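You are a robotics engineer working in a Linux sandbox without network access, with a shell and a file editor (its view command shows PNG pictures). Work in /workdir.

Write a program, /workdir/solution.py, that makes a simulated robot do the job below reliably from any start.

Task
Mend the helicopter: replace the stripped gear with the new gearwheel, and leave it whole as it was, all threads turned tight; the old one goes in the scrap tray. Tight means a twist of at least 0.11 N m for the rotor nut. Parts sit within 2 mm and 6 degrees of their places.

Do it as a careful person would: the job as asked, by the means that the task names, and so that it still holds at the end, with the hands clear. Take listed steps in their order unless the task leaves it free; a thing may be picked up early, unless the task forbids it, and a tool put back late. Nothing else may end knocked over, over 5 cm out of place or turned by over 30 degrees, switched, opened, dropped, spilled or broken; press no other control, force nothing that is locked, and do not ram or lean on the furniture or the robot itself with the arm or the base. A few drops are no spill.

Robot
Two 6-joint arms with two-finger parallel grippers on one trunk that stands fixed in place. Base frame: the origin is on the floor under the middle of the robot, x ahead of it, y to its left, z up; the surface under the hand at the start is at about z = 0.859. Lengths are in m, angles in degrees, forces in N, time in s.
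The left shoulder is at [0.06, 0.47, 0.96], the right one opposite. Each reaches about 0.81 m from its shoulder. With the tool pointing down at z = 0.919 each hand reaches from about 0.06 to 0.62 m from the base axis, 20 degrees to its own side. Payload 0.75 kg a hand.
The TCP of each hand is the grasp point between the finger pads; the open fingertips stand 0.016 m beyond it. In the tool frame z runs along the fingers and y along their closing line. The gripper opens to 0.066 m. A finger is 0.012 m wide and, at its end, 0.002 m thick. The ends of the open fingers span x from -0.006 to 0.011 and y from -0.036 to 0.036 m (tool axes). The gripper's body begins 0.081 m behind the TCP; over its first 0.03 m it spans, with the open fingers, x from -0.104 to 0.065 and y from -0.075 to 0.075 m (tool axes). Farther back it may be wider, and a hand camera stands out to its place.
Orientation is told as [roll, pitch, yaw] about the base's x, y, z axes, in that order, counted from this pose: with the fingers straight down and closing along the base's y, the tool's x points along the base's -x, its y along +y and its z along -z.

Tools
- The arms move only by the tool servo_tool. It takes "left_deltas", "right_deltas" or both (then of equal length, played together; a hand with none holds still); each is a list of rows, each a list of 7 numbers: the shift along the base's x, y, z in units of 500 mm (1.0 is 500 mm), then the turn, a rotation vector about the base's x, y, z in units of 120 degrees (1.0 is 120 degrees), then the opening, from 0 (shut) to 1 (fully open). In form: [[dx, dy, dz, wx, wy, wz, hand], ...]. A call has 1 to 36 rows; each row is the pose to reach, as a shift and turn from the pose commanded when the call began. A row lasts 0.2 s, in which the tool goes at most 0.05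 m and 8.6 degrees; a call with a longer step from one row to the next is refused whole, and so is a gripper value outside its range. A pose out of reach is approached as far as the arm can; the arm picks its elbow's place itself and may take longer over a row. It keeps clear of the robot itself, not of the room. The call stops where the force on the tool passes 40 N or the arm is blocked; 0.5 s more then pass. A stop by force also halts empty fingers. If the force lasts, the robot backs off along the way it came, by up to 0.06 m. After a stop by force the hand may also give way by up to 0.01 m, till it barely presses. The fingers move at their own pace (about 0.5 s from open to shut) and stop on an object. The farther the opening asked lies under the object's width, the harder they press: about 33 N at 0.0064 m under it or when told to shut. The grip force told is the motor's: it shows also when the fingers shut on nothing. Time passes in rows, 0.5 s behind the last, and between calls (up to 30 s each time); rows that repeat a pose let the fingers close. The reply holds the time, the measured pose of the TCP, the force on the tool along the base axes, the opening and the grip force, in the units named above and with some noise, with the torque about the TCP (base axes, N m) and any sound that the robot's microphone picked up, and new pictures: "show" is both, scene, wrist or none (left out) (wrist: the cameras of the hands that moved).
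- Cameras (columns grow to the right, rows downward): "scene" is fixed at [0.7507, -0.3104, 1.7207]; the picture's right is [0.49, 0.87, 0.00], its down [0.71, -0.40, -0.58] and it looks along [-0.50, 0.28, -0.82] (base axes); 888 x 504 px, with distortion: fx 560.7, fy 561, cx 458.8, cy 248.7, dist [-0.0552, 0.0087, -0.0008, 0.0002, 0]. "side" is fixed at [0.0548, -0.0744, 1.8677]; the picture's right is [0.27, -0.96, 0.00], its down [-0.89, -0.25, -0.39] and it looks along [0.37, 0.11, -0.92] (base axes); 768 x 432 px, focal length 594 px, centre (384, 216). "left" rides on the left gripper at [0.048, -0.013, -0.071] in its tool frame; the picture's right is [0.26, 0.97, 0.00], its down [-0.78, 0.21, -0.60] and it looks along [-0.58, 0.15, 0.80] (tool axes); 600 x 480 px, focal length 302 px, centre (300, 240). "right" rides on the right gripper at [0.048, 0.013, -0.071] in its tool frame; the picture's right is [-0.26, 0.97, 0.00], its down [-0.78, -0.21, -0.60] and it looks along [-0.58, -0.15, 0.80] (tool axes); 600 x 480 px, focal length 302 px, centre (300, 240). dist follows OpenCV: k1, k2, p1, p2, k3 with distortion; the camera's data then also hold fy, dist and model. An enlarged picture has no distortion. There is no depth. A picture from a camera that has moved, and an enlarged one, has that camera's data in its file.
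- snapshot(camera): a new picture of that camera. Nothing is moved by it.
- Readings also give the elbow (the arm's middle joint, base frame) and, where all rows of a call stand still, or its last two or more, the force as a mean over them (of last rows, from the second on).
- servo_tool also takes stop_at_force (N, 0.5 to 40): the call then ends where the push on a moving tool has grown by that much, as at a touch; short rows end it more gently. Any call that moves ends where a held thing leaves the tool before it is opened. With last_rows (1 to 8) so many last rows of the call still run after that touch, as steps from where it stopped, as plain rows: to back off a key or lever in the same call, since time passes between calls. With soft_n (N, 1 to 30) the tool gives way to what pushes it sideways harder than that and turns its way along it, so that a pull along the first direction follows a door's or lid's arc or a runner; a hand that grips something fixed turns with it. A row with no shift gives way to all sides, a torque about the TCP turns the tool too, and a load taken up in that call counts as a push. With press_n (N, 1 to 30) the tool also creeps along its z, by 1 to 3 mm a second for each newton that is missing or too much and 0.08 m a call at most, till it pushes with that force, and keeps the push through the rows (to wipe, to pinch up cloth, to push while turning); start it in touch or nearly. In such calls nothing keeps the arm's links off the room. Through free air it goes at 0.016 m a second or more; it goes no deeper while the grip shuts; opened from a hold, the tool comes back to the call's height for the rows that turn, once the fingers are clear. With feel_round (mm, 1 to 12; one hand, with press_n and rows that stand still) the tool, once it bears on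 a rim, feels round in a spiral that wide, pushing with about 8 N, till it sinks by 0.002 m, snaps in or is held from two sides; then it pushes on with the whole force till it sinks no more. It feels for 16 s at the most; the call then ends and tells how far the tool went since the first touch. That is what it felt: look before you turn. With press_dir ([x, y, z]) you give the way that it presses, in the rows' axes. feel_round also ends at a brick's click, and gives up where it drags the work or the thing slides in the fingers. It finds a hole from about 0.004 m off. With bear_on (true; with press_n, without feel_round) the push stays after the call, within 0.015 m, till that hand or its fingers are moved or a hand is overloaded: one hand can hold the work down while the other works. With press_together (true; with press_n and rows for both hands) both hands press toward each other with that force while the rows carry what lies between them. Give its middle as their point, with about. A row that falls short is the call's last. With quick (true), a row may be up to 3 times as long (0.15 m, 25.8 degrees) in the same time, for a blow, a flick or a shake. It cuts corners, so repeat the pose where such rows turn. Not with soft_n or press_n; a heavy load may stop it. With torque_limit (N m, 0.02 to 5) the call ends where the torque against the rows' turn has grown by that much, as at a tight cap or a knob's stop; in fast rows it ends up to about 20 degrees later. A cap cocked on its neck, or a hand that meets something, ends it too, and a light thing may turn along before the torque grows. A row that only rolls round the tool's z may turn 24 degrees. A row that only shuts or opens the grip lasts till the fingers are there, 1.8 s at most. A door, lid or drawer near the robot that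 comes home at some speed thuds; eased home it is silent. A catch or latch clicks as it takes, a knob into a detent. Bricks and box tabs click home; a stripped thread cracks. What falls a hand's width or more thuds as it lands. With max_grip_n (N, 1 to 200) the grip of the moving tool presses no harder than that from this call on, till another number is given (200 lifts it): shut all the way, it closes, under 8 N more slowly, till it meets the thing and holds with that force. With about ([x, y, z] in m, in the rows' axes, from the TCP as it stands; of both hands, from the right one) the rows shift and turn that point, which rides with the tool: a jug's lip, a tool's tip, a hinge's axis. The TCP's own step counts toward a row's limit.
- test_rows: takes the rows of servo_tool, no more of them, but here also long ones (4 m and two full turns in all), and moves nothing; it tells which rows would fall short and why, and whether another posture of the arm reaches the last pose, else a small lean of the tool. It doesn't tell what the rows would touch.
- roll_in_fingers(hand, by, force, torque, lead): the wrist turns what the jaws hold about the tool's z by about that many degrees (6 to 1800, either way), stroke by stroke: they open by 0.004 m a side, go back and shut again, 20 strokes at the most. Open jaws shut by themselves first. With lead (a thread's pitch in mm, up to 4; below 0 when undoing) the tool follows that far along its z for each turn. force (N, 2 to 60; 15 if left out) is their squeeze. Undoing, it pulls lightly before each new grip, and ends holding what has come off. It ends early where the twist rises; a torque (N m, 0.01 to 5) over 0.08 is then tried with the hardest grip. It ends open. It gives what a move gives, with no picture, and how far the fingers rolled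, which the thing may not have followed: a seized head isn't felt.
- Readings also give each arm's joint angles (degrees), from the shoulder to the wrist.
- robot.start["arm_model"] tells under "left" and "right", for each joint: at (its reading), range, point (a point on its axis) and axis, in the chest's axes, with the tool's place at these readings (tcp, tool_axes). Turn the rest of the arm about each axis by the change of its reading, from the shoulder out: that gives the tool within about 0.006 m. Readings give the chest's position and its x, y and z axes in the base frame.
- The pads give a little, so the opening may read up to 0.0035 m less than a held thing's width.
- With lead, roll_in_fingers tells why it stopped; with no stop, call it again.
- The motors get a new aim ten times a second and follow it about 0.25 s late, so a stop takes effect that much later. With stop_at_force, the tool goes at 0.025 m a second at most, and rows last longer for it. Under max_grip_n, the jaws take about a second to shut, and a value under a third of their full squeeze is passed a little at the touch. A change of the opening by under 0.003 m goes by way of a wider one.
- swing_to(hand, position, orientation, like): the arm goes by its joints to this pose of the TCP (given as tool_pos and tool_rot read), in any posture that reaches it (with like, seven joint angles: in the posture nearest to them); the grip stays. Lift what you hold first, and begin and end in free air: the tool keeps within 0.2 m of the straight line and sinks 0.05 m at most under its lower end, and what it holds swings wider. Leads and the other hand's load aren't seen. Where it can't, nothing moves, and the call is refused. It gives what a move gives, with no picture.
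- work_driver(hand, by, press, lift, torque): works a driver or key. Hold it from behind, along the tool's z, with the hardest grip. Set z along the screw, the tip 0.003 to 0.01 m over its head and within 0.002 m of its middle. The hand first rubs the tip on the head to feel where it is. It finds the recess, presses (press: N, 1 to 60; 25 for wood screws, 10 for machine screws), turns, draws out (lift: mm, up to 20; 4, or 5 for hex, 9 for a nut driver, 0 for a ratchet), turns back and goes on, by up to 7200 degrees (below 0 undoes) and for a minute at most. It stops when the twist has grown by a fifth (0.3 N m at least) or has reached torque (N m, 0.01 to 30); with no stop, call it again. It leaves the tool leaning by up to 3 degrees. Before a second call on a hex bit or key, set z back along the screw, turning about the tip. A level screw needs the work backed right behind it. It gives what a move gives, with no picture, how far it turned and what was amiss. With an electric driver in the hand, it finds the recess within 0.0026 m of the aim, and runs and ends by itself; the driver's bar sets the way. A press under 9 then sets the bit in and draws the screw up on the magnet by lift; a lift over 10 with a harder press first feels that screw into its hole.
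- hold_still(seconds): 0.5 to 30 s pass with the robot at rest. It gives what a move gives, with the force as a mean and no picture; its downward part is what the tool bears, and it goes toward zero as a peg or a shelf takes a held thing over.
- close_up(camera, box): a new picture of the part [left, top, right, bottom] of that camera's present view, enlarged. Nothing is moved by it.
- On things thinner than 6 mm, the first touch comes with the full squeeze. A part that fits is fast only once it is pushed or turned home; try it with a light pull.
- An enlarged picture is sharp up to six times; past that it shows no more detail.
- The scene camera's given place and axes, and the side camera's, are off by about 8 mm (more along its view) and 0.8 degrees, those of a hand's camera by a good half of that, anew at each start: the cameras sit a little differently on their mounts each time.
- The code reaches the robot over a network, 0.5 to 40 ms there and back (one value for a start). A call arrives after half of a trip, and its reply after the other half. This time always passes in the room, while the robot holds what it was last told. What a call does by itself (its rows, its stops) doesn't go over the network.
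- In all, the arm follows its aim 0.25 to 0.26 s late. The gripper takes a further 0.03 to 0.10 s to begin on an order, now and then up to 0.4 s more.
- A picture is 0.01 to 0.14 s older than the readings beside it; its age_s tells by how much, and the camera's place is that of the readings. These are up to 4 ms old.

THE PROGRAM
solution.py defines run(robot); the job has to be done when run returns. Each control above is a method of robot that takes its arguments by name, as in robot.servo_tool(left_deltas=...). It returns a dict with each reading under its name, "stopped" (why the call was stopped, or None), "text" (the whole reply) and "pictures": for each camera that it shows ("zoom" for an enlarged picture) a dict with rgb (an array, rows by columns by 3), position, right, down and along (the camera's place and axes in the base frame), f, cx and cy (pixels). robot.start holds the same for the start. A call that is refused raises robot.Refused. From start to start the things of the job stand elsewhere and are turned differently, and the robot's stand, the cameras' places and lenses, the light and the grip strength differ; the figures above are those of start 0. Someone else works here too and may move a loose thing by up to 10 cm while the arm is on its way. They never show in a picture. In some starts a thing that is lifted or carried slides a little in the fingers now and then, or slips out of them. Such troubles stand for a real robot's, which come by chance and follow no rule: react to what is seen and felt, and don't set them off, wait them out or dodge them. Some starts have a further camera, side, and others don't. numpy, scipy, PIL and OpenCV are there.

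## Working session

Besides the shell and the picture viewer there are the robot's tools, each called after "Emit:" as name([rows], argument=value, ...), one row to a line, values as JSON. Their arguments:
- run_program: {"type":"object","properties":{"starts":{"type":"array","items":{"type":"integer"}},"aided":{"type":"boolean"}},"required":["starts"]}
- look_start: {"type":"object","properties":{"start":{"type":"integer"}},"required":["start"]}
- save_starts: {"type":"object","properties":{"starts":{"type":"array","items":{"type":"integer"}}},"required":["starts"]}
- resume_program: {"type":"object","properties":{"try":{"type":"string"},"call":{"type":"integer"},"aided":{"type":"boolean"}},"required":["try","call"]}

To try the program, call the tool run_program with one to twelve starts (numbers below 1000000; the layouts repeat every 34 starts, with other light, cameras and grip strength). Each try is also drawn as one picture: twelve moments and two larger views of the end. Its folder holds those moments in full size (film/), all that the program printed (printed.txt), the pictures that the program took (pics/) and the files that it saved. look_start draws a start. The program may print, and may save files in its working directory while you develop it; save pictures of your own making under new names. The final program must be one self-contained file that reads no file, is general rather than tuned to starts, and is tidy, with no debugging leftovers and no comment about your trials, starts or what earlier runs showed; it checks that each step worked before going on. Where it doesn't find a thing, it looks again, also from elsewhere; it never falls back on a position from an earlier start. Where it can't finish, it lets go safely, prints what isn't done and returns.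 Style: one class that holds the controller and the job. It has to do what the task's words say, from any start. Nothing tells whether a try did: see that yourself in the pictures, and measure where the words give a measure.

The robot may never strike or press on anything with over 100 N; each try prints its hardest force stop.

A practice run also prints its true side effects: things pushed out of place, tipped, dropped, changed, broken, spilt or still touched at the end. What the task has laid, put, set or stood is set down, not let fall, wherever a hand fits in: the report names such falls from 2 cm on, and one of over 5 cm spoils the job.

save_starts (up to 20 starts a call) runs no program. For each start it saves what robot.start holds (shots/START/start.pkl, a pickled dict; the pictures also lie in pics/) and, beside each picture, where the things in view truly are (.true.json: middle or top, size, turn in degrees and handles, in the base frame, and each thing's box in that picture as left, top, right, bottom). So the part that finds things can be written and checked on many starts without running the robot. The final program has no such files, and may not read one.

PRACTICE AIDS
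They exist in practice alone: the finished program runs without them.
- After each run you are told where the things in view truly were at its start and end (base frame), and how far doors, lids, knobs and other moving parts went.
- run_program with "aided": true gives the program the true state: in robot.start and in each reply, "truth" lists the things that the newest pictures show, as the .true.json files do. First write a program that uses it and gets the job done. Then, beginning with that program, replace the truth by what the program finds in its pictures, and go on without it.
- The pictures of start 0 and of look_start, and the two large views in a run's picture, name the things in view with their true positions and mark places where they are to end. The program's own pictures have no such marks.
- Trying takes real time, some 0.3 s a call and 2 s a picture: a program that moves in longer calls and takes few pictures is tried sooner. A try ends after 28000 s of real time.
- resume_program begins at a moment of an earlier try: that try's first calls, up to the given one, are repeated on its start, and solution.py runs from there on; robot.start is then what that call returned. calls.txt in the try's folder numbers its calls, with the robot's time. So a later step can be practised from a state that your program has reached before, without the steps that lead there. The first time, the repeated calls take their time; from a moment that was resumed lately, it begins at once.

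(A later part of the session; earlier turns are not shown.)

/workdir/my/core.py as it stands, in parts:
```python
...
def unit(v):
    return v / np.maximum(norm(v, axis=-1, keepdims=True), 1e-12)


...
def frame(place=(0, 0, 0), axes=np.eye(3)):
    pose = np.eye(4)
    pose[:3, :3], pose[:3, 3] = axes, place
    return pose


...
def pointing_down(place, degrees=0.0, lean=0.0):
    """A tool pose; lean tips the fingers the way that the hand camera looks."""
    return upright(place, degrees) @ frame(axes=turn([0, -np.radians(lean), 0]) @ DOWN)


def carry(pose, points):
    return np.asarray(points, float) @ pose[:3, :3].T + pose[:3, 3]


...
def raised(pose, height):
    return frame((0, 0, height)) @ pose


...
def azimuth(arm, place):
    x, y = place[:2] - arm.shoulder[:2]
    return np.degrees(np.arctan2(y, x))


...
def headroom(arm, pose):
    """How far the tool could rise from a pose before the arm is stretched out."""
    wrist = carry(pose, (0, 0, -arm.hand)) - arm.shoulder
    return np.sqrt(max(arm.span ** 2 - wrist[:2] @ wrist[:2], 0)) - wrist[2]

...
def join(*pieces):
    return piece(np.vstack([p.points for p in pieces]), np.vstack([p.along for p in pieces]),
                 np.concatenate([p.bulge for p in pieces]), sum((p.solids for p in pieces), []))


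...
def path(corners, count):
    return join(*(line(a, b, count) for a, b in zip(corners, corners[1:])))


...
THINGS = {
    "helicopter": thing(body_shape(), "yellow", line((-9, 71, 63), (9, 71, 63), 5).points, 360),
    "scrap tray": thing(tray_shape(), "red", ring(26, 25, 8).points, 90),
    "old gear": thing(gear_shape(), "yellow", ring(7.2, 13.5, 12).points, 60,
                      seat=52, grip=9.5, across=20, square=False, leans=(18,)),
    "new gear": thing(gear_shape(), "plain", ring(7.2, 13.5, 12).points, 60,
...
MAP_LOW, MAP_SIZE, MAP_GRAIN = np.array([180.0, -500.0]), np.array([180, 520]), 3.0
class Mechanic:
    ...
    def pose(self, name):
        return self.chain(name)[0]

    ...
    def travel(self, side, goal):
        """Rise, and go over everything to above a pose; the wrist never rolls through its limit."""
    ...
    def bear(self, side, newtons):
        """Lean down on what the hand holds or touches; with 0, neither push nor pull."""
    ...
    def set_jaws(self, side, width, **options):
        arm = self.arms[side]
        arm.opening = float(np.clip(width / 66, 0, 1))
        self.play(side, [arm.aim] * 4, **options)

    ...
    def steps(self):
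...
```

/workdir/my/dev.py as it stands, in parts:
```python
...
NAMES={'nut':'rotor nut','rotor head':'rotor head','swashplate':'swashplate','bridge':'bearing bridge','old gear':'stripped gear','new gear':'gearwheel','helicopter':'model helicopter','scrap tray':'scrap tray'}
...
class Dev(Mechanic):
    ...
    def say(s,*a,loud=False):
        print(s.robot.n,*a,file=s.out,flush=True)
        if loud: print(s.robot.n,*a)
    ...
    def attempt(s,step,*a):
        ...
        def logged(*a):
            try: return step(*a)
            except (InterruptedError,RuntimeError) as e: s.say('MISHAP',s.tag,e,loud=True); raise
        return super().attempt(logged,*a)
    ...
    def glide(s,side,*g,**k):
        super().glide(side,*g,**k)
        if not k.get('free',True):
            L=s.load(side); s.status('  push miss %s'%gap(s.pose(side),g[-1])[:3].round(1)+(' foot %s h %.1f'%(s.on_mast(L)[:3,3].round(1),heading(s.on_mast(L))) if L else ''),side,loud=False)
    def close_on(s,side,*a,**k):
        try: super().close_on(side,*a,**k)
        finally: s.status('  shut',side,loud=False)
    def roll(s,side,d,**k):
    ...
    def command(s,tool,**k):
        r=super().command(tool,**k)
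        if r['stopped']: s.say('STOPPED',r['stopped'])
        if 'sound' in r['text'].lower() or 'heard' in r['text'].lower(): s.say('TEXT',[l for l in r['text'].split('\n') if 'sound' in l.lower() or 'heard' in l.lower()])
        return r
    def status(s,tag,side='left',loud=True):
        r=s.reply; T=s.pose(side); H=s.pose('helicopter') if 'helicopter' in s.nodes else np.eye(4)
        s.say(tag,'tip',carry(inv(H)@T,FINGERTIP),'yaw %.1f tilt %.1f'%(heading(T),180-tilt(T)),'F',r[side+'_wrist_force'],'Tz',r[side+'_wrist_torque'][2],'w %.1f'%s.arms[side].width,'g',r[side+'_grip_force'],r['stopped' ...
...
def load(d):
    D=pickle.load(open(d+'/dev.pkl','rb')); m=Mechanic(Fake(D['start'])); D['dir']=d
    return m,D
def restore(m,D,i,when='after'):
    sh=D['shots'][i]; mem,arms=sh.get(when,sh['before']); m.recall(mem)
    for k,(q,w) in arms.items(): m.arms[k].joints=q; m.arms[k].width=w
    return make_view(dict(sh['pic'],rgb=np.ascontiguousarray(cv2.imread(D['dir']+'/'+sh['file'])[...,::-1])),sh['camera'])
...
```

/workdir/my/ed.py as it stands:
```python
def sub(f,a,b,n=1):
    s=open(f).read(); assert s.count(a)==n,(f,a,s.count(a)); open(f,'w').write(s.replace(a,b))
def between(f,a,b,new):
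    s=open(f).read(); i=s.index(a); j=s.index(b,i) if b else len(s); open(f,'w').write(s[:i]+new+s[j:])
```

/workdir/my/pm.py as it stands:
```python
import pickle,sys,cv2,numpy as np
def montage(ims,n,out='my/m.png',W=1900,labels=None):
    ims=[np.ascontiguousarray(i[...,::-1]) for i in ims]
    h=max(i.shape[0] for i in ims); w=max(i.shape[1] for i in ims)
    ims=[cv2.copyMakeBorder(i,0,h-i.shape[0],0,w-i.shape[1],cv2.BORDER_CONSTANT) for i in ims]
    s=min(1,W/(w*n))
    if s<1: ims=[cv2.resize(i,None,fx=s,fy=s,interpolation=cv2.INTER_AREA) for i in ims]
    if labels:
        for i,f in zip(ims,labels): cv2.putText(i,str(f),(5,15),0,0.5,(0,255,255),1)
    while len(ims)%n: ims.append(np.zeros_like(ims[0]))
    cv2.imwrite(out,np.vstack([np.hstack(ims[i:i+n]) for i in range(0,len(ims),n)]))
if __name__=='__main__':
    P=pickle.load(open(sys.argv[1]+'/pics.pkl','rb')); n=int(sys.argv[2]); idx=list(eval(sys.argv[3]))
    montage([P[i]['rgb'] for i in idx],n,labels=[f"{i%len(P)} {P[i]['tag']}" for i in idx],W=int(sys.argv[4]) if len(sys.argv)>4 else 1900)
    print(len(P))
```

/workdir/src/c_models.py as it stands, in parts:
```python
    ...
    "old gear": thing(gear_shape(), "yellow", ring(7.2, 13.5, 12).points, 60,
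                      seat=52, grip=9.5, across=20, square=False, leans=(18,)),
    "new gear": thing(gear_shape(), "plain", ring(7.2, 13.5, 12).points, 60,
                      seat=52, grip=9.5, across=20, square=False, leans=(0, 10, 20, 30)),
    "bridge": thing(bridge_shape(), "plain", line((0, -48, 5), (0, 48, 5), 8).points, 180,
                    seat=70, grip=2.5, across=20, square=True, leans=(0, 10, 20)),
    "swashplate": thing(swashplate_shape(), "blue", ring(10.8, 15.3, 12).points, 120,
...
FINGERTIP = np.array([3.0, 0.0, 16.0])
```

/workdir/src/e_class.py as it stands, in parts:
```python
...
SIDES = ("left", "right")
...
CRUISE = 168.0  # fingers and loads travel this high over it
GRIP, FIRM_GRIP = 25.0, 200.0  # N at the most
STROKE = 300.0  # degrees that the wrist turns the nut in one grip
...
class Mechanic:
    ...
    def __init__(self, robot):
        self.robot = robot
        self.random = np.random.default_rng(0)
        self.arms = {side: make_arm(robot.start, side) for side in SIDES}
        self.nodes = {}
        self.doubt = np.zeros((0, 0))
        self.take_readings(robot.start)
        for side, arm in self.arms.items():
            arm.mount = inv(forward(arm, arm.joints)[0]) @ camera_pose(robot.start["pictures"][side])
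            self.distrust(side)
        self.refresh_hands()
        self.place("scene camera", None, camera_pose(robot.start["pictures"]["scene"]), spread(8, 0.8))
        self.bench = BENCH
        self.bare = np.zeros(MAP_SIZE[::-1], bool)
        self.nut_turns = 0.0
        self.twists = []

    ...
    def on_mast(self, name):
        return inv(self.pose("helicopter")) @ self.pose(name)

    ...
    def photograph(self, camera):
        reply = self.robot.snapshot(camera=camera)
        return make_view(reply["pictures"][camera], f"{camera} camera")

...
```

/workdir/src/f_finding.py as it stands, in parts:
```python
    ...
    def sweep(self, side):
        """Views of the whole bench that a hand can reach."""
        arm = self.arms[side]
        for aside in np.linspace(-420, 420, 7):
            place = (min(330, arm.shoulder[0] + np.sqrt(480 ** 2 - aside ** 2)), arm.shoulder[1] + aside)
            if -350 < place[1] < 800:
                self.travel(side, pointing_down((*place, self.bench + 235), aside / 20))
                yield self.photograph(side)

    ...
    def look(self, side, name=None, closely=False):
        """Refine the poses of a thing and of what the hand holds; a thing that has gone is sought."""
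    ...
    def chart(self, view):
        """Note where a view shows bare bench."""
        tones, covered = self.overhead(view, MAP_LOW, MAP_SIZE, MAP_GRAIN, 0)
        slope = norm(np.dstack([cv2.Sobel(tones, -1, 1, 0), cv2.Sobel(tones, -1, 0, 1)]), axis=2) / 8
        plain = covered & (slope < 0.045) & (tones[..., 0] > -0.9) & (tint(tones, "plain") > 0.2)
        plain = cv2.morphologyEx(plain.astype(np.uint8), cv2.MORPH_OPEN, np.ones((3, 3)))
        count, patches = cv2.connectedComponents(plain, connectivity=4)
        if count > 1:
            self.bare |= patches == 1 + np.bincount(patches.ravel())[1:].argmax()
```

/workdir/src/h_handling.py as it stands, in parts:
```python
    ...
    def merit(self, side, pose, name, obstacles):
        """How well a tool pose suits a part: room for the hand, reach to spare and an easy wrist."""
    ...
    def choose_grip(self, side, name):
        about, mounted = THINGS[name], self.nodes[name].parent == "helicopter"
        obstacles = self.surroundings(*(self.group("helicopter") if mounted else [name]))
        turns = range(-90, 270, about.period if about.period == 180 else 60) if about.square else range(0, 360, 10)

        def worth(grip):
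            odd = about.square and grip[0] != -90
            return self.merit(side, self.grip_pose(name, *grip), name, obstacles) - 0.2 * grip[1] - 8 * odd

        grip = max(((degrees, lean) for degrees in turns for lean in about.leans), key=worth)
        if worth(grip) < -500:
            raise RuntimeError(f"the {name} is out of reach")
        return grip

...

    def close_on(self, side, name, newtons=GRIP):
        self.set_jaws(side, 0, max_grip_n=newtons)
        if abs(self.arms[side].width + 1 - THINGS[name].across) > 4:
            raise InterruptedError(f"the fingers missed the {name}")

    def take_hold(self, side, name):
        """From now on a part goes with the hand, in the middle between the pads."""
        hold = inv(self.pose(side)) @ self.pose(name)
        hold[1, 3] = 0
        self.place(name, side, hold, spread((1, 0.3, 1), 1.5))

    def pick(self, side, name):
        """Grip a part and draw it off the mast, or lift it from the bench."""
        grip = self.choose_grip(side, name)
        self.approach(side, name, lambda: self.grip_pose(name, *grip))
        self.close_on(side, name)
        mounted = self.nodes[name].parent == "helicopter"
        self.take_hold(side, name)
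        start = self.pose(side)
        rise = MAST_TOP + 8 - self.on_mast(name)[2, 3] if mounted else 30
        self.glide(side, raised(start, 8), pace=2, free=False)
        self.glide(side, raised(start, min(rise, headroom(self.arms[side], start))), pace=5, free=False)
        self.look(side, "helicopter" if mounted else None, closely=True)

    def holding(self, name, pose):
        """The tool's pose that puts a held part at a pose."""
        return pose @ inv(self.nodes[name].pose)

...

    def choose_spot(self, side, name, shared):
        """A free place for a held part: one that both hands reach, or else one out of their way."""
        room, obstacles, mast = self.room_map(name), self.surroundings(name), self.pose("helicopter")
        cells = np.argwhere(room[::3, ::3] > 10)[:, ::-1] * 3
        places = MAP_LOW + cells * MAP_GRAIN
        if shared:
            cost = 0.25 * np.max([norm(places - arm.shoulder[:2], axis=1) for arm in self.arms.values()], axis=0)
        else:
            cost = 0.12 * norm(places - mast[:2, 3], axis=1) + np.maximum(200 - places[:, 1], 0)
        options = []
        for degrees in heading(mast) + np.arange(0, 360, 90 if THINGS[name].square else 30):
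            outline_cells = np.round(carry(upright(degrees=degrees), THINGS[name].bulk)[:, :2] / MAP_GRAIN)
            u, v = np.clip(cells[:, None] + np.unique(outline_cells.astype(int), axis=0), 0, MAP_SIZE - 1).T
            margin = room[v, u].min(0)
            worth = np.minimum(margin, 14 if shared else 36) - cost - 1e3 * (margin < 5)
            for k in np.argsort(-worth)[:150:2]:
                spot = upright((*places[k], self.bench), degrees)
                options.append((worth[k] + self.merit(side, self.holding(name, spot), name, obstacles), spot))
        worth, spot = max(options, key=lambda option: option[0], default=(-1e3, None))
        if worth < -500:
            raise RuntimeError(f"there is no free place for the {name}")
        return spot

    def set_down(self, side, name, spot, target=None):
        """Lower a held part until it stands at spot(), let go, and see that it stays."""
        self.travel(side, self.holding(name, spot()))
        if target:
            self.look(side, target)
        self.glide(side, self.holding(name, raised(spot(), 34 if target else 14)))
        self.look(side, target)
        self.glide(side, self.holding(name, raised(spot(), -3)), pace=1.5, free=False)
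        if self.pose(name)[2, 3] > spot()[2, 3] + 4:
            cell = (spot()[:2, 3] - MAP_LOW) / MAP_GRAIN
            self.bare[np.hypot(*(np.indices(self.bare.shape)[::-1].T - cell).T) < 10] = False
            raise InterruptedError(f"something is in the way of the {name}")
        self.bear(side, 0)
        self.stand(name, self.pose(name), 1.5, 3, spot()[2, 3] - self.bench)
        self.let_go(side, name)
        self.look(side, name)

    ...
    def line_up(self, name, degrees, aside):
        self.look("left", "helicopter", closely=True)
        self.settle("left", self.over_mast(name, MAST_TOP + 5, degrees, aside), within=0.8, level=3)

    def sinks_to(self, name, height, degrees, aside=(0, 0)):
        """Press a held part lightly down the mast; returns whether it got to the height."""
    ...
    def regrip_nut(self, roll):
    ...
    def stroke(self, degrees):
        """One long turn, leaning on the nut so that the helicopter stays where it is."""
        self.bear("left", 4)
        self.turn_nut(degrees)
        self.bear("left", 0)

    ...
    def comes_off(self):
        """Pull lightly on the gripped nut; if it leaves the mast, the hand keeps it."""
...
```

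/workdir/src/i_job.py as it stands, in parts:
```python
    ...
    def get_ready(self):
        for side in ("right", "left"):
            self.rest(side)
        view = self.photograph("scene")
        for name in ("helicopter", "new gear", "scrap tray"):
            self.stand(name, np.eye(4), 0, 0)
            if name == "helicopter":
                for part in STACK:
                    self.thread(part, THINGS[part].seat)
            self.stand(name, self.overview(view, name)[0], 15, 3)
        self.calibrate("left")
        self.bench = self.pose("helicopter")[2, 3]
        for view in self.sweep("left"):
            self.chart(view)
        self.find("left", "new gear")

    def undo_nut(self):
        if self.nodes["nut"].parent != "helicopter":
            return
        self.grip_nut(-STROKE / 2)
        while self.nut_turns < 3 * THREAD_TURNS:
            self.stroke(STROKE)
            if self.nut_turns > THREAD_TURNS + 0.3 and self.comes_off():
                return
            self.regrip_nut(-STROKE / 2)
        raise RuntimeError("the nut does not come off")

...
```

```bash
cd /workdir && echo ==109; sed -n '/STEP lay_aside bridge/,$p' runs/021_start109/trace.txt | cut -c1-175 | head -48
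```

```text
==109
200 STEP lay_aside bridge t=362
200 grip ('left', 'bridge') (-90, 0)
203   see#44 helicopter in None True [0.49] [439.6 120.3 868.1] h 2.7 t 0.0 [0.441, 0.044, 0.938] -88.0 0
203   see#44 bridge in helicopter True [0.61] [-0.1 -0.1 70.1] h -0.1 t 0.1 [0.437, 0.122, 0.945] -88.0 0
205   see#45 helicopter in None True [0.49] [439.8 119.8 868. ] h 2.8 t 0.1 [0.441, 0.044, 0.938] -88.0 0
205   see#45 bridge in helicopter True [0.47, 0.48] [-0.1 -0.1 70.2] h 0.3 t 0.1 [0.437, 0.122, 0.945] -88.0 0
206   settle 0 [ 0.1 -0.2 -1.2]
207   shut tip [ 0.04  0.16 68.21] yaw -86.7 tilt 0.2 F [-2.9, 2.3, 1.7] Tz -0.11 w 19.7 g 22.5 
208   push miss [ 0.1  0.6 -0.6] foot [ 0.1  0.6 77.6] h 0.2 tip [ 0.1  0.8 75.6] yaw -86.7 tilt 0.4 F [-0.4, -0.8, -5.2] Tz -0.05 w 19.7 g 22.4 
209   push miss [ 0.6  1.  -1.9] foot [  0.6   0.9 147.1] h 0.8 tip [  0.63   1.16 145.09] yaw -86.2 tilt 0.6 F [-12.0, 10.5, -5.3] Tz 0.0 w 19.7 g 22.6 
210   see#46 bridge in left True [0.59] [ 2.6  0.1 14.3] h -89.6 t 179.8 [0.438, 0.122, 1.022] -87.0 0
210   see#46 helicopter in None False [0.26, 0.26] [439.8 119.7 868. ] h 2.8 t 0.1 [0.442, 0.045, 0.938] -87.0 0
212   see#47 helicopter in None False [0.17, 0.2, 0.14, 0.1, 0.17] [439.8 119.7 868. ] h 2.8 t 0.1 [0.442, 0.045, 0.938] -87.0 0
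214   see#48 helicopter in None False [0.17, 0.15, 0.13, 0.08, 0.15] [439.8 119.7 868. ] h 2.8 t 0.1 [0.442, 0.045, 0.938] -87.0 0
217   see#49 helicopter in None True [0.38, 0.38, 0.1, 0.08, 0.07] [439.7 120.1 868. ] h 3.2 t 0.1 [0.442, 0.045, 0.938] -87.0 0
217 MISHAP lay_aside bridge the helicopter was not where it had been
217 spot ('left', 'bridge') [135. 300.] 93
220   see#50 bridge in left True [0.65] [ 2.6  0.3 14.7] h -89.5 t 178.9 [0.558, 0.429, 0.892] 3.0 1
221   push miss [ 4.   1.3 11.9] foot [139.8 300.7   9. ] h 89.7 tip [139.43 300.41   7.65] yaw 3.4 tilt 1.1 F [-4.7, 0.1, 14.6] Tz 0.1 w 19.1 g 21.2 
221 MISHAP lay_aside bridge something is in the way of the bridge
221 spot ('left', 'bridge') [134. 435.] -177
224   see#51 bridge in left True [0.23, 0.59] [2.9 0.6 7.6] h -90.1 t 177.9 [0.547, 0.563, 0.894] 94.0 2
225   push miss [ 4.2  1.2 19.3] foot [138.4 436.   16.6] h -179.9 tip [139.54 436.07   8.24] yaw 93.2 tilt 3.7 F [0.0, 0.4, 21.7] Tz 0.02 w 19.1 g 20.9 
225 MISHAP lay_aside bridge something is in the way of the bridge
225 spot ('left', 'bridge') [-82. 285.] 3
229   see#52 bridge in left True [0.51] [3.1 0.6 7.2] h -89.9 t 178.3 [0.34, 0.401, 0.892] -87.0 1
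230 STOPPED stopped in row 13 (left hand): the force on the tool passed its limit at 44 N (the readings are from after the stop); the commanded pose is now the measured one
231 MISHAP lay_aside bridge the left arm stopped: stopped in row 13 (left hand): the force on the tool passed its limit at 44 N (the readings are from after the stop); the com
231 spot ('left', 'bridge') [-82. 285.] 3
232   push miss [-2.1  1.1 -1.1] foot [-77.2 283.  175.9] h -0.1 tip [-77.89 282.83 167.13] yaw -86.8 tilt 0.5 F [0.1, 0.2, -3.9] Tz -0.04 w 19.0 g 20.6 
236   see#53 bridge in left True [0.5] [3.2 0.6 7.1] h -89.8 t 178.9 [0.342, 0.402, 0.892] -87.0 2
237 STOPPED stopped in row 12 (left hand): the force on the tool passed its limit at 46 N (the readings are from after the stop); the commanded pose is now the measured one
238 MISHAP lay_aside bridge the left arm stopped: stopped in row 12 (left hand): the force on the tool passed its limit at 46 N (the readings are from after the stop); the com
238 spot ('left', 'bridge') [-82. 285.] 3
239   push miss [-1.6  0.6 -1.7] foot [-76.9 283.5 175.4] h 0.4 tip [-77.5  283.23 166.5 ] yaw -86.2 tilt 0.3 F [0.7, -0.5, -4.8] Tz -0.06 w 19.0 g 20.4 
243   see#54 bridge in left True [0.5] [3.3 0.5 7. ] h -89.9 t 179.1 [0.341, 0.402, 0.892] -87.0 1
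244 STOPPED stopped in row 11 (left hand): the force on the tool passed its limit at 43 N (the readings are from after the stop); the commanded pose is now the measured one
245 MISHAP lay_aside bridge the left arm stopped: stopped in row 11 (left hand): the force on the tool passed its limit at 43 N (the readings are from after the stop); the com
245 spot ('left', 'bridge') [-82. 285.] 3
246   push miss [-1.8  2.1 -1.8] foot [-78.1 285.3 175.4] h 0.3 tip [-78.51 285.   166.46] yaw -86.3 tilt 0.4 F [-0.8, 1.0, -5.1] Tz 0.01 w 19.0 g 19.8 
250   see#55 bridge in left True [0.5] [3.3 0.4 7. ] h -89.9 t 179.2 [0.341, 0.4, 0.892] -87.0 1
251 STOPPED stopped in row 11 (left hand): the force on the tool passed its limit at 43 N (the readings are from after the stop); the commanded pose is now the measured one
252 MISHAP lay_aside bridge the left arm stopped: stopped in row 11 (left hand): the force on the tool passed its limit at 43 N (the readings are from after the stop); the com
252 spot ('left', 'bridge') [-82. 285.] 3
253   push miss [-1.6  0.2 -1.2] foot [-78.  282.4 176. ] h -0.3 tip [-78.35 282.06 167.  ] yaw -86.9 tilt 0.6 F [-0.3, -0.5, -5.7] Tz 0.0 w 19.0 g 20.5 
257   see#56 bridge in left True [0.52] [3.3 0.5 7. ] h -89.8 t 179.4 [0.341, 0.404, 0.892] -87.0 1
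258 STOPPED stopped in row 11 (left hand): the force on the tool passed its limit at 44 N (the readings are from after the stop); the commanded pose is now the measured one
259 MISHAP lay_aside bridge the left arm stopped: stopped in row 11 (left hand): the force on the tool passed its limit at 44 N (the readings are from after the stop); the com
```

```bash
cd /workdir && cat > /tmp/a.py <<'EOF'
import sys; sys.path.insert(0,'/workdir/my')
from dev import *
from pm import montage
ims=[]
m,D=load('runs/021_start110'); b=cv2.resize((D['bare']*255).astype(np.uint8),None,fx=1,fy=1); b=np.dstack([b]*3)
restore(m,D,50)
for n in THINGS:
    if n in m.nodes:
        for p in (carry(m.pose(n),THINGS[n].bulk)[:,:2]-MAP_LOW)/MAP_GRAIN: cv2.circle(b,tuple(int(x) for x in p),1,(255,0,0),-1)
b=np.ascontiguousarray(np.rot90(b)[::-1]); b=cv2.resize(b,(600,208)); ims.append(np.pad(b,((0,272),(0,0),(0,0))))
ims.append(cv2.resize(restore(m,D,0).rgb[:, 250:],(600,480)))
m,D=load('runs/021_start101'); ims.append(restore(m,D,81).rgb)
for n,name,k,r in D['log']:
    if n in(297,298): print(n,r['left_width'],r['left_grip_force'],r['clock'])
m,D=load('runs/021_start105'); ims.append(restore(m,D,33).rgb)
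for n,name,k,r in D['log']:
    if n in(171,172): print(n,r['left_width'],r['left_grip_force'],r['clock'],[(t['centre'],t['tilt']) for t in r.get('truth',[]) if t['name']=='rotor head'])
montage(ims,2,out='/workdir/my/m.png',labels=['map110','scene110','101','105'])
EOF
python3 /tmp/a.py
```

```text
297 0.0 0.2 584.9
298 0.0 0.3 586.5
171 0.0 25.4 294.1 [([0.595, 0.161, 0.884], 174)]
172 0.0 25.1 295.6 [([0.595, 0.161, 0.884], 174)]
```

View /workdir/my/m.png

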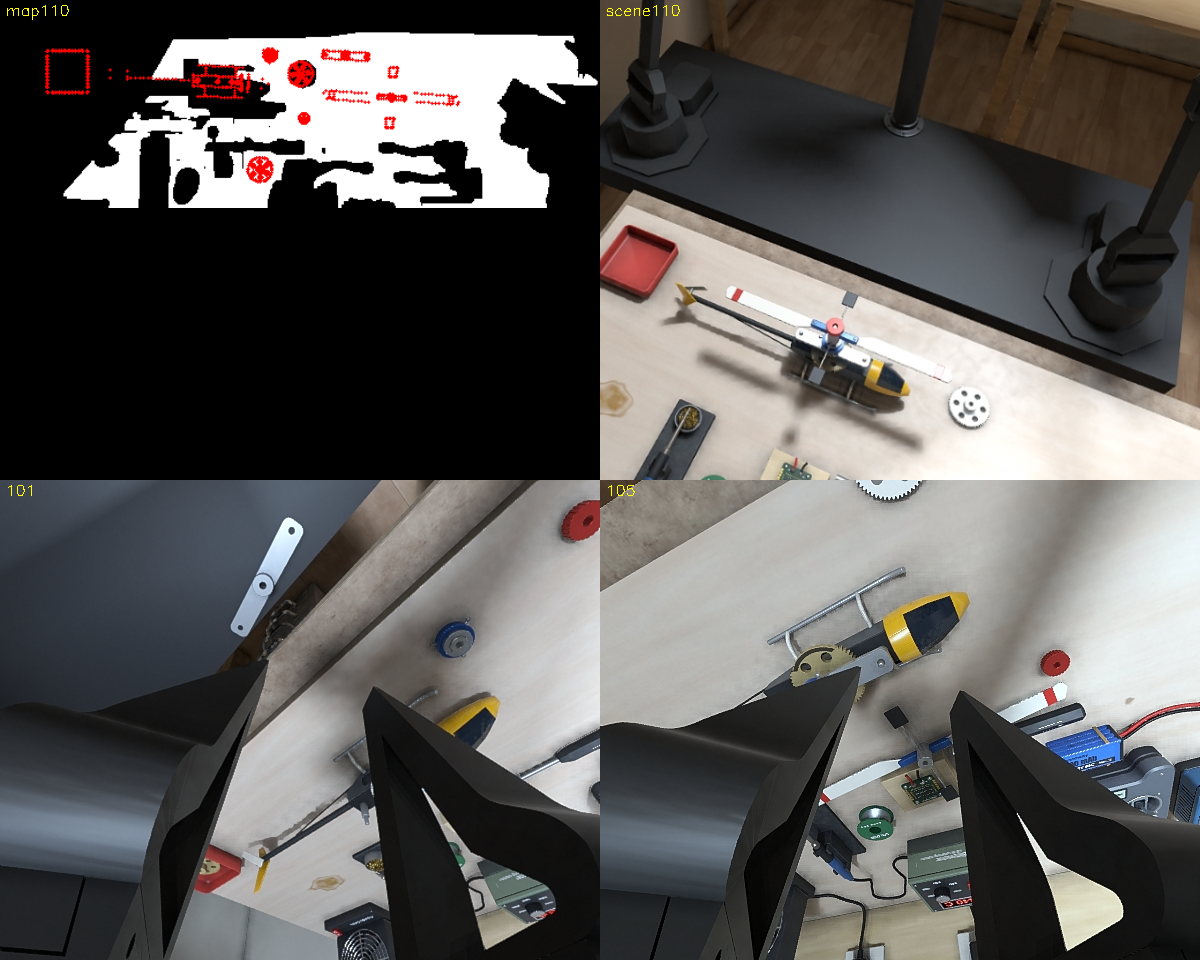

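```bash
cd /workdir && cat > my/drift.py <<'EOF'
import sys,pickle,numpy as np
for d in sys.argv[1:]:
    D=pickle.load(open(d+'/dev.pkl','rb')); steps=[(int(l.split()[0]),' '.join(l.split()[2:-1])) for l in open(d+'/trace.txt') if ' STEP ' in l]
    P={}
    for n,name,k,r in D['log']:
        for t in r.get('truth') or []:
            if t['name']=='model helicopter' and 'centre' in t:
                a=np.radians(t['yaw']+90); P[n]=np.array([t['centre'][0]*1e3-78*np.sin(a),t['centre'][1]*1e3+78*np.cos(a),t['yaw']])
    ks=sorted(P); at=lambda n: P[max([k for k in ks if k<=n] or ks[:1])]
    print(d[5:],'; '.join('%s %s'%(s[:14],(at(m)-at(n)).round().astype(int).tolist()) for (n,s),(m,_) in zip(steps,steps[1:]) if np.abs(at(m)-at(n)).max()>2.5))
EOF
python3 my/drift.py runs/020* runs/021*; sed -n '/STEP undo_nut/,/STEP lay_aside nut/p' runs/021_start111/trace.txt | grep -E "shut|roll [23]|helicopter in" | sed -E 's/ in None True//; s/yaw.*F/F/; s/Tz.*//' | cut -c1-130 | head -16
```

```text
020_start0 undo_nut [-6, 3, 0]; lay_aside roto [-3, 0, 0]; tighten_nut [-10, 6, -7]
020_start19 tighten_nut [-2, 1, -5]
020_start31 start_nut [0, -3, -5]; tighten_nut [-5, 4, -7]
020_start5 tighten_nut [-3, 1, -7]
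021_start101 
021_start102 undo_nut [-5, 6, 4]; tighten_nut [-3, 8, -7]
021_start103 start_nut [2, -3, -2]; tighten_nut [-4, 1, 0]
021_start104 undo_nut [-7, 5, 1]; lay_aside old  [3, 2, 0]; tighten_nut [-6, 4, -4]
021_start105 undo_nut [-5, 7, 4]
021_start106 mount bridge [3, 0, 0]
021_start107 
021_start108 scrap_old_gear [5, -1, -10]; tighten_nut [-7, 6, -8]
021_start109 undo_nut [-9, 1, 3]
021_start110 undo_nut [-2, 4, -1]
021_start111 undo_nut [-5, 10, 1]; mount new gear [3, 0, 0]; tighten_nut [-8, 18, 2]
021_start112 undo_nut [-7, 4, -2]; tighten_nut [-3, 4, -2]
33   see#13 helicopter [0.56] [400.8  72.8 868.5] h 0.6 t 0.0 [0.398, -0.008, 0.938] -90.0 0
35   see#14 helicopter [0.54] [401.   72.8 868.5] h 0.5 t 0.0 [0.398, -0.008, 0.938] -90.0 0
39   shut tip [  3.61  -0.58 137.9 ] F [10.0, -12.6, 3.1] 
43   roll 300 turns 0.83 [-150.0, -90.0, -90.0, -90.0] tip [  0.51  -2.54 137.98] F [3.2, -4.2, 12.3] 
49   see#15 helicopter [0.54] [400.9  74.1 868.6] h 0.6 t 0.0 [0.398, -0.006, 0.938] -90.0 0
50   shut tip [  3.15  -1.57 137.17] F [2.9, -4.1, 0.7] 
54   roll 300 turns 1.67 [152.0, -90.0, -90.0, -90.0] tip [  0.52  -3.92 136.85] F [6.1, -5.6, 13.7] 
60   see#16 helicopter [0.54] [400.8  73.5 868.6] h 0.6 t 0.0 [0.398, -0.007, 0.938] -90.0 0
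68   shut tip [  1.57  -1.7  138.6 ] F [8.8, -9.6, 1.8] 
72   roll 300 turns 2.50 [77.0, -90.0, -90.0, -90.0] tip [ -1.03  -1.32 137.69] F [3.5, -3.2, 13.8] 
78   see#17 helicopter [0.54] [400.1  73.6 868.6] h 0.7 t 0.0 [0.397, -0.007, 0.938] -90.0 0
84   shut tip [  2.67  -0.61 136.96] F [9.7, -13.1, 3.1] 
88   roll 300 turns 3.33 [31.0, -90.0, -90.0, -90.0] tip [  0.21  -3.21 136.15] F [-1.9, 3.4, 3.8] 
94   see#18 helicopter [0.53] [399.3  75.5 868.6] h 1.0 t 0.0 [0.396, -0.005, 0.938] -90.0 0
97   shut tip [  2.46   1.25 137.2 ] F [-4.5, 4.1, -1.0] 
101   roll 300 turns 4.17 [-17.0, -89.0, -89.0, -89.0] tip [  0.05  -1.92 136.31] F [-1.2, 1.8, 4.6] 
```

```bash
cd /workdir && grep -E "^2(2[0-9]|[3-6][0-9]) " runs/021_start108/trace.txt | grep -E "spot|grip|old gear in None|shut|settle|MISHAP" | cut -c1-150; python3 - <<'EOF'
import pickle
D=pickle.load(open('/workdir/runs/021_start108/dev.pkl','rb')); last=None
for n,name,k,r in D['log']:
    if 240<n<275:
        for t in r.get('truth') or []:
            if t['name']=='model helicopter' and (t['centre'],t['yaw'])!=last: last=(t['centre'],t['yaw']); print(n,last)
EOF
grep -B4 -A3 "bridge was not" runs/021_start103/trace.txt | cut -c1-160;  grep "spot.*bridge" runs/021_start103/trace.txt; grep "bridge in None" runs/021_start103/trace.txt | head -1
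```

```text
226   see#51 old gear in None True [0.47] [325.4   4.8 867.6] h 0.6 t 0.0 [0.338, 0.006, 0.876] -89.0 0
241 grip ('right', 'old gear') (30, 18)
244   see#58 old gear in None True [0.55] [326.1   5.5 867.7] h 0.7 t 0.0 [0.338, 0.006, 0.876] -89.0 0
246   see#59 old gear in None False [0.01, 0.04] [326.1   5.5 867.7] h 0.7 t 0.0 [0.421, 0.044, 0.876] -89.0 0
248   see#60 old gear in None True [-0.0, 0.0, 0.42, 0.4, 0.42] [411.4  44.9 867.5] h 0.4 t 0.0 [0.421, 0.044, 0.876] -89.0 0
248 MISHAP scrap_old_gear  the old gear was not where it had been
250 grip ('right', 'old gear') (60, 18)
253   see#62 old gear in None True [0.43, 0.43] [410.1  45.2 867.7] h 0.8 t 0.0 [0.421, 0.044, 0.876] -89.0 0
255   see#63 old gear in None True [0.46, 0.46] [409.7  44.9 867.9] h 0.8 t 0.0 [0.421, 0.044, 0.876] -89.0 0
261   settle 5 [-0.3 -0.6 -1.4]
262   shut tip [  20.24 -177.66   10.75] yaw 59.8 tilt 18.0 F [4.8, 6.2, 0.5] Tz 0.04 w 18.1 g 24.1 
243 ([0.397, 0.143, 0.938], -90.0)
254 ([0.393, 0.143, 0.938], -95.0)
256 ([0.388, 0.143, 0.938], -99.0)
257 ([0.388, 0.143, 0.938], -100.0)
290 grip ('left', 'bridge') (-90, 0)
293   see#74 bridge in None True [0.64] [359.6 311.1 867.7] h 88.5 t 0.0 [0.36, 0.317, 0.875] -1.0 0
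295   see#75 bridge in None False [0.01, 0.01] [359.6 311.1 867.7] h 88.5 t 0.0 [0.455, 0.333, 0.875] -2.0 0
297   see#76 bridge in None True [0.04, 0.06, 0.57] [453.8 325.4 868.3] h 86.9 t 0.0 [0.455, 0.333, 0.875] -2.0 0
297 MISHAP mount bridge the bridge was not where it had been
297 grip ('left', 'bridge') (-90, 0)
300   see#77 bridge in None True [0.62] [455.1 325.6 868. ] h 86.8 t 0.0 [0.455, 0.333, 0.875] -2.0 0
302   see#78 bridge in None True [0.52] [455.4 325.5 867.8] h 86.9 t 0.0 [0.455, 0.333, 0.875] -2.0 0
196 spot ('left', 'bridge') [-36. 195.] 88
204   see#45 bridge in None True [0.57] [359.7 309.8 867.8] h 88.5 t 0.0 [0.36, 0.317, 0.875] -1.0 0
```

```bash
cd /workdir && python3 - <<'EOF'
import sys; sys.path.insert(0,'my')
from ed import *
sub('src/e_class.py','GRIP, FIRM_GRIP = 25.0, 200.0  # N at the most','LIGHT_GRIP, GRIP, FIRM_GRIP = 6.0, 25.0, 200.0  # N: to carry, to draw off or fit, to turn the nut')
sub('src/e_class.py','        self.nut_turns = 0.0\n','        self.home = None\n        self.nut_turns = 0.0\n')
sub('src/c_models.py','seat=70, grip=2.5,','seat=70, grip=3.0,')
sub('src/c_models.py','square=False, leans=(18,)),','square=False, leans=(0, 10, 20, 30)),')
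between('src/f_finding.py','        for aside in np.linspace(-420','                yield self.photograph(side)','''        for aside in (-440, -410, -280, -140, 0, 140, 280, 410, 440):
            place = (min(330, arm.shoulder[0] + np.sqrt(480 ** 2 - aside ** 2)), arm.shoulder[1] + aside)
            if -350 < place[1] < 800:
                self.travel(side, pointing_down((*place, self.bench + 235), aside / (20 if abs(aside) < 440 else 7)))
''')
between('src/f_finding.py','        if count > 1:',None,'''        if count > 1:
            known = np.flatnonzero(np.bincount(patches[self.bare], minlength=count)[1:] > 150)
            self.bare |= np.isin(patches - 1, [*known, np.bincount(patches.ravel())[1:].argmax()])
''')
sub('src/h_handling.py','''        grip = max(((degrees, lean) for degrees in turns for lean in about.leans), key=worth)''','''        stretching = (side, name) == ("left", "old gear")  # it has to go to the middle of the bench
        leans = (18,) if stretching else about.leans
        grip = max(((degrees, lean) for degrees in turns for lean in leans), key=worth)''')
between('src/h_handling.py','    def close_on(','    def take_hold(','''    def close_on(self, side, name, newtons):
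        self.bear(side, 0)
        self.set_jaws(side, 0, max_grip_n=newtons)
        if abs(self.arms[side].width + 1 - THINGS[name].across) > 4:
            raise InterruptedError(f"the fingers missed the {name}")
        if self.nodes[name].parent and carry(inv(self.pose(name)) @ self.pose(side), FINGERTIP)[2] < 0.7:
            raise InterruptedError(f"the fingers reach below the {name}")

''')
sub('src/h_handling.py','''        self.close_on(side, name)
        mounted = self.nodes[name].parent == "helicopter"
''','''        mounted = self.nodes[name].parent == "helicopter"
        self.close_on(side, name, GRIP if mounted else LIGHT_GRIP)
''')
sub('src/h_handling.py','''        self.look(side, "helicopter" if mounted else None, closely=True)
''','''        self.set_jaws(side, 0, max_grip_n=LIGHT_GRIP)
        self.look(side, "helicopter" if mounted else None, closely=True)
''')
sub('src/h_handling.py','''degrees, aside), within=0.8, level=3)
''','''degrees, aside), within=0.8, level=3)
        self.set_jaws("left", 0, max_grip_n=GRIP)
''')
sub('src/h_handling.py','''                options.append((worth[k] + self.merit(side, self.holding(name, spot), name, obstacles), spot))
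''','''                if not shared or self.reaches("right", spot[:3, 3]):
                    options.append((worth[k] + self.merit(side, self.holding(name, spot), name, obstacles), spot))
''')
sub('src/h_handling.py','''    def choose_spot(''','''    def reaches(self, side, place):
        arm = self.arms[side]
        return headroom(arm, pointing_down(place, azimuth(arm, place), 20)) > 70

    def choose_spot(''')
between('src/h_handling.py','        self.glide(side, self.holding(name, raised(spot(), -3))','        self.bear(side, 0)\n        self.stand','''        cell = (spot()[:2, 3] - MAP_LOW) / MAP_GRAIN
        self.bare[np.hypot(*(np.indices(self.bare.shape)[::-1].T - cell).T) < 6] = False
        self.glide(side, self.holding(name, raised(spot(), -3)), pace=1.5, free=False)
        if self.pose(name)[2, 3] > spot()[2, 3] + 4:
            raise InterruptedError(f"something is in the way of the {name}")
''')
sub('src/h_handling.py','''        """One long turn, leaning on the nut so that the helicopter stays where it is."""
''','''        """One long turn, leaning on the nut and nudging the helicopter back to where it stood."""
        drift = self.pose("helicopter")[:2, 3] - self.home
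        if norm(drift) > 6:
            self.glide("left", frame((*unit(drift) * -2.0, 0)) @ self.pose("left"), pace=1, free=False)
''')
sub('src/i_job.py','''        self.bench = self.pose("helicopter")[2, 3]
''','''        self.home, self.bench = self.pose("helicopter")[:2, 3], self.pose("helicopter")[2, 3]
''')
sub('src/i_job.py','''self.comes_off():
                return
            self.regrip_nut(-STROKE / 2)''','''self.comes_off():
                return self.set_jaws("left", 0, max_grip_n=LIGHT_GRIP)
            self.regrip_nut(-STROKE / 2)''')
sub('my/dev.py',"s.status('  shut',side,loud=False)","s.status('  shut',side,loud=False)")
sub('my/dev.py',"""        if r['stopped']: s.say('STOPPED',r['stopped'])
""","""        if r['stopped']: s.say('STOPPED',r['stopped'][:90])
        if r['stopped'] and 'held thing' in r['stopped']:
            for side in SIDES:
                L=s.load(side)
                if L:
                    t=s.robot.truth.get(NAMES[L]); P=s.pose(L); T=s.pose(side)
                    s.say('SLIP',L,'g',s.lastgrip,'height %.0f'%(P[2,3]-s.bench),'on mast',s.on_mast(L)[:2,3].round(),'moved (tool x,y)',t and (T[:3,:3].T@np.r_[np.array(t['centre'][:2])*1e3-P[:2,3],0])[:2].round(),t and (t['centre'],t['tilt']),loud=True)
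        s.lastgrip=max(r['left_grip_force'],r['right_grip_force'])
""")
sub('my/dev.py',"s.say('MISHAP',s.tag,e,loud=True)","s.say('MISHAP',s.tag,e)")
EOF
bash my/build.sh; cd my; timeout 250 python3 dry.py 8 2>&1 | tail -4 | cut -c1-600
```

```text
spot (left, nut) [ 88. 231.] -120;grip (left, rotor head) (-90, 0);spot (left, rotor head) [ 34. 321.] 0;grip (left, swashplate) (-90, 0);spot (left, swashplate) [-74. 141.] 90;grip (left, bridge) (-90, 0);spot (left, bridge) [ 97. 114.] 0;grip (left, old gear) (310, 18);spot (left, old gear) [-83. -66.] 0;grip (right, old gear) (60, 20);grip (left, new gear) (340, 0);grip (left, bridge) (-90, 0);grip (left, swashplate) (-90, 0);grip (left, rotor head) (-90, 0);grip (left, nut) (340, 0);
Stopped: the nut does not take the thread. Not done: start the nut; tighten the nut; see that all parts sit right.
8 calls 605 pics 164 t 1074 cpu 36
```

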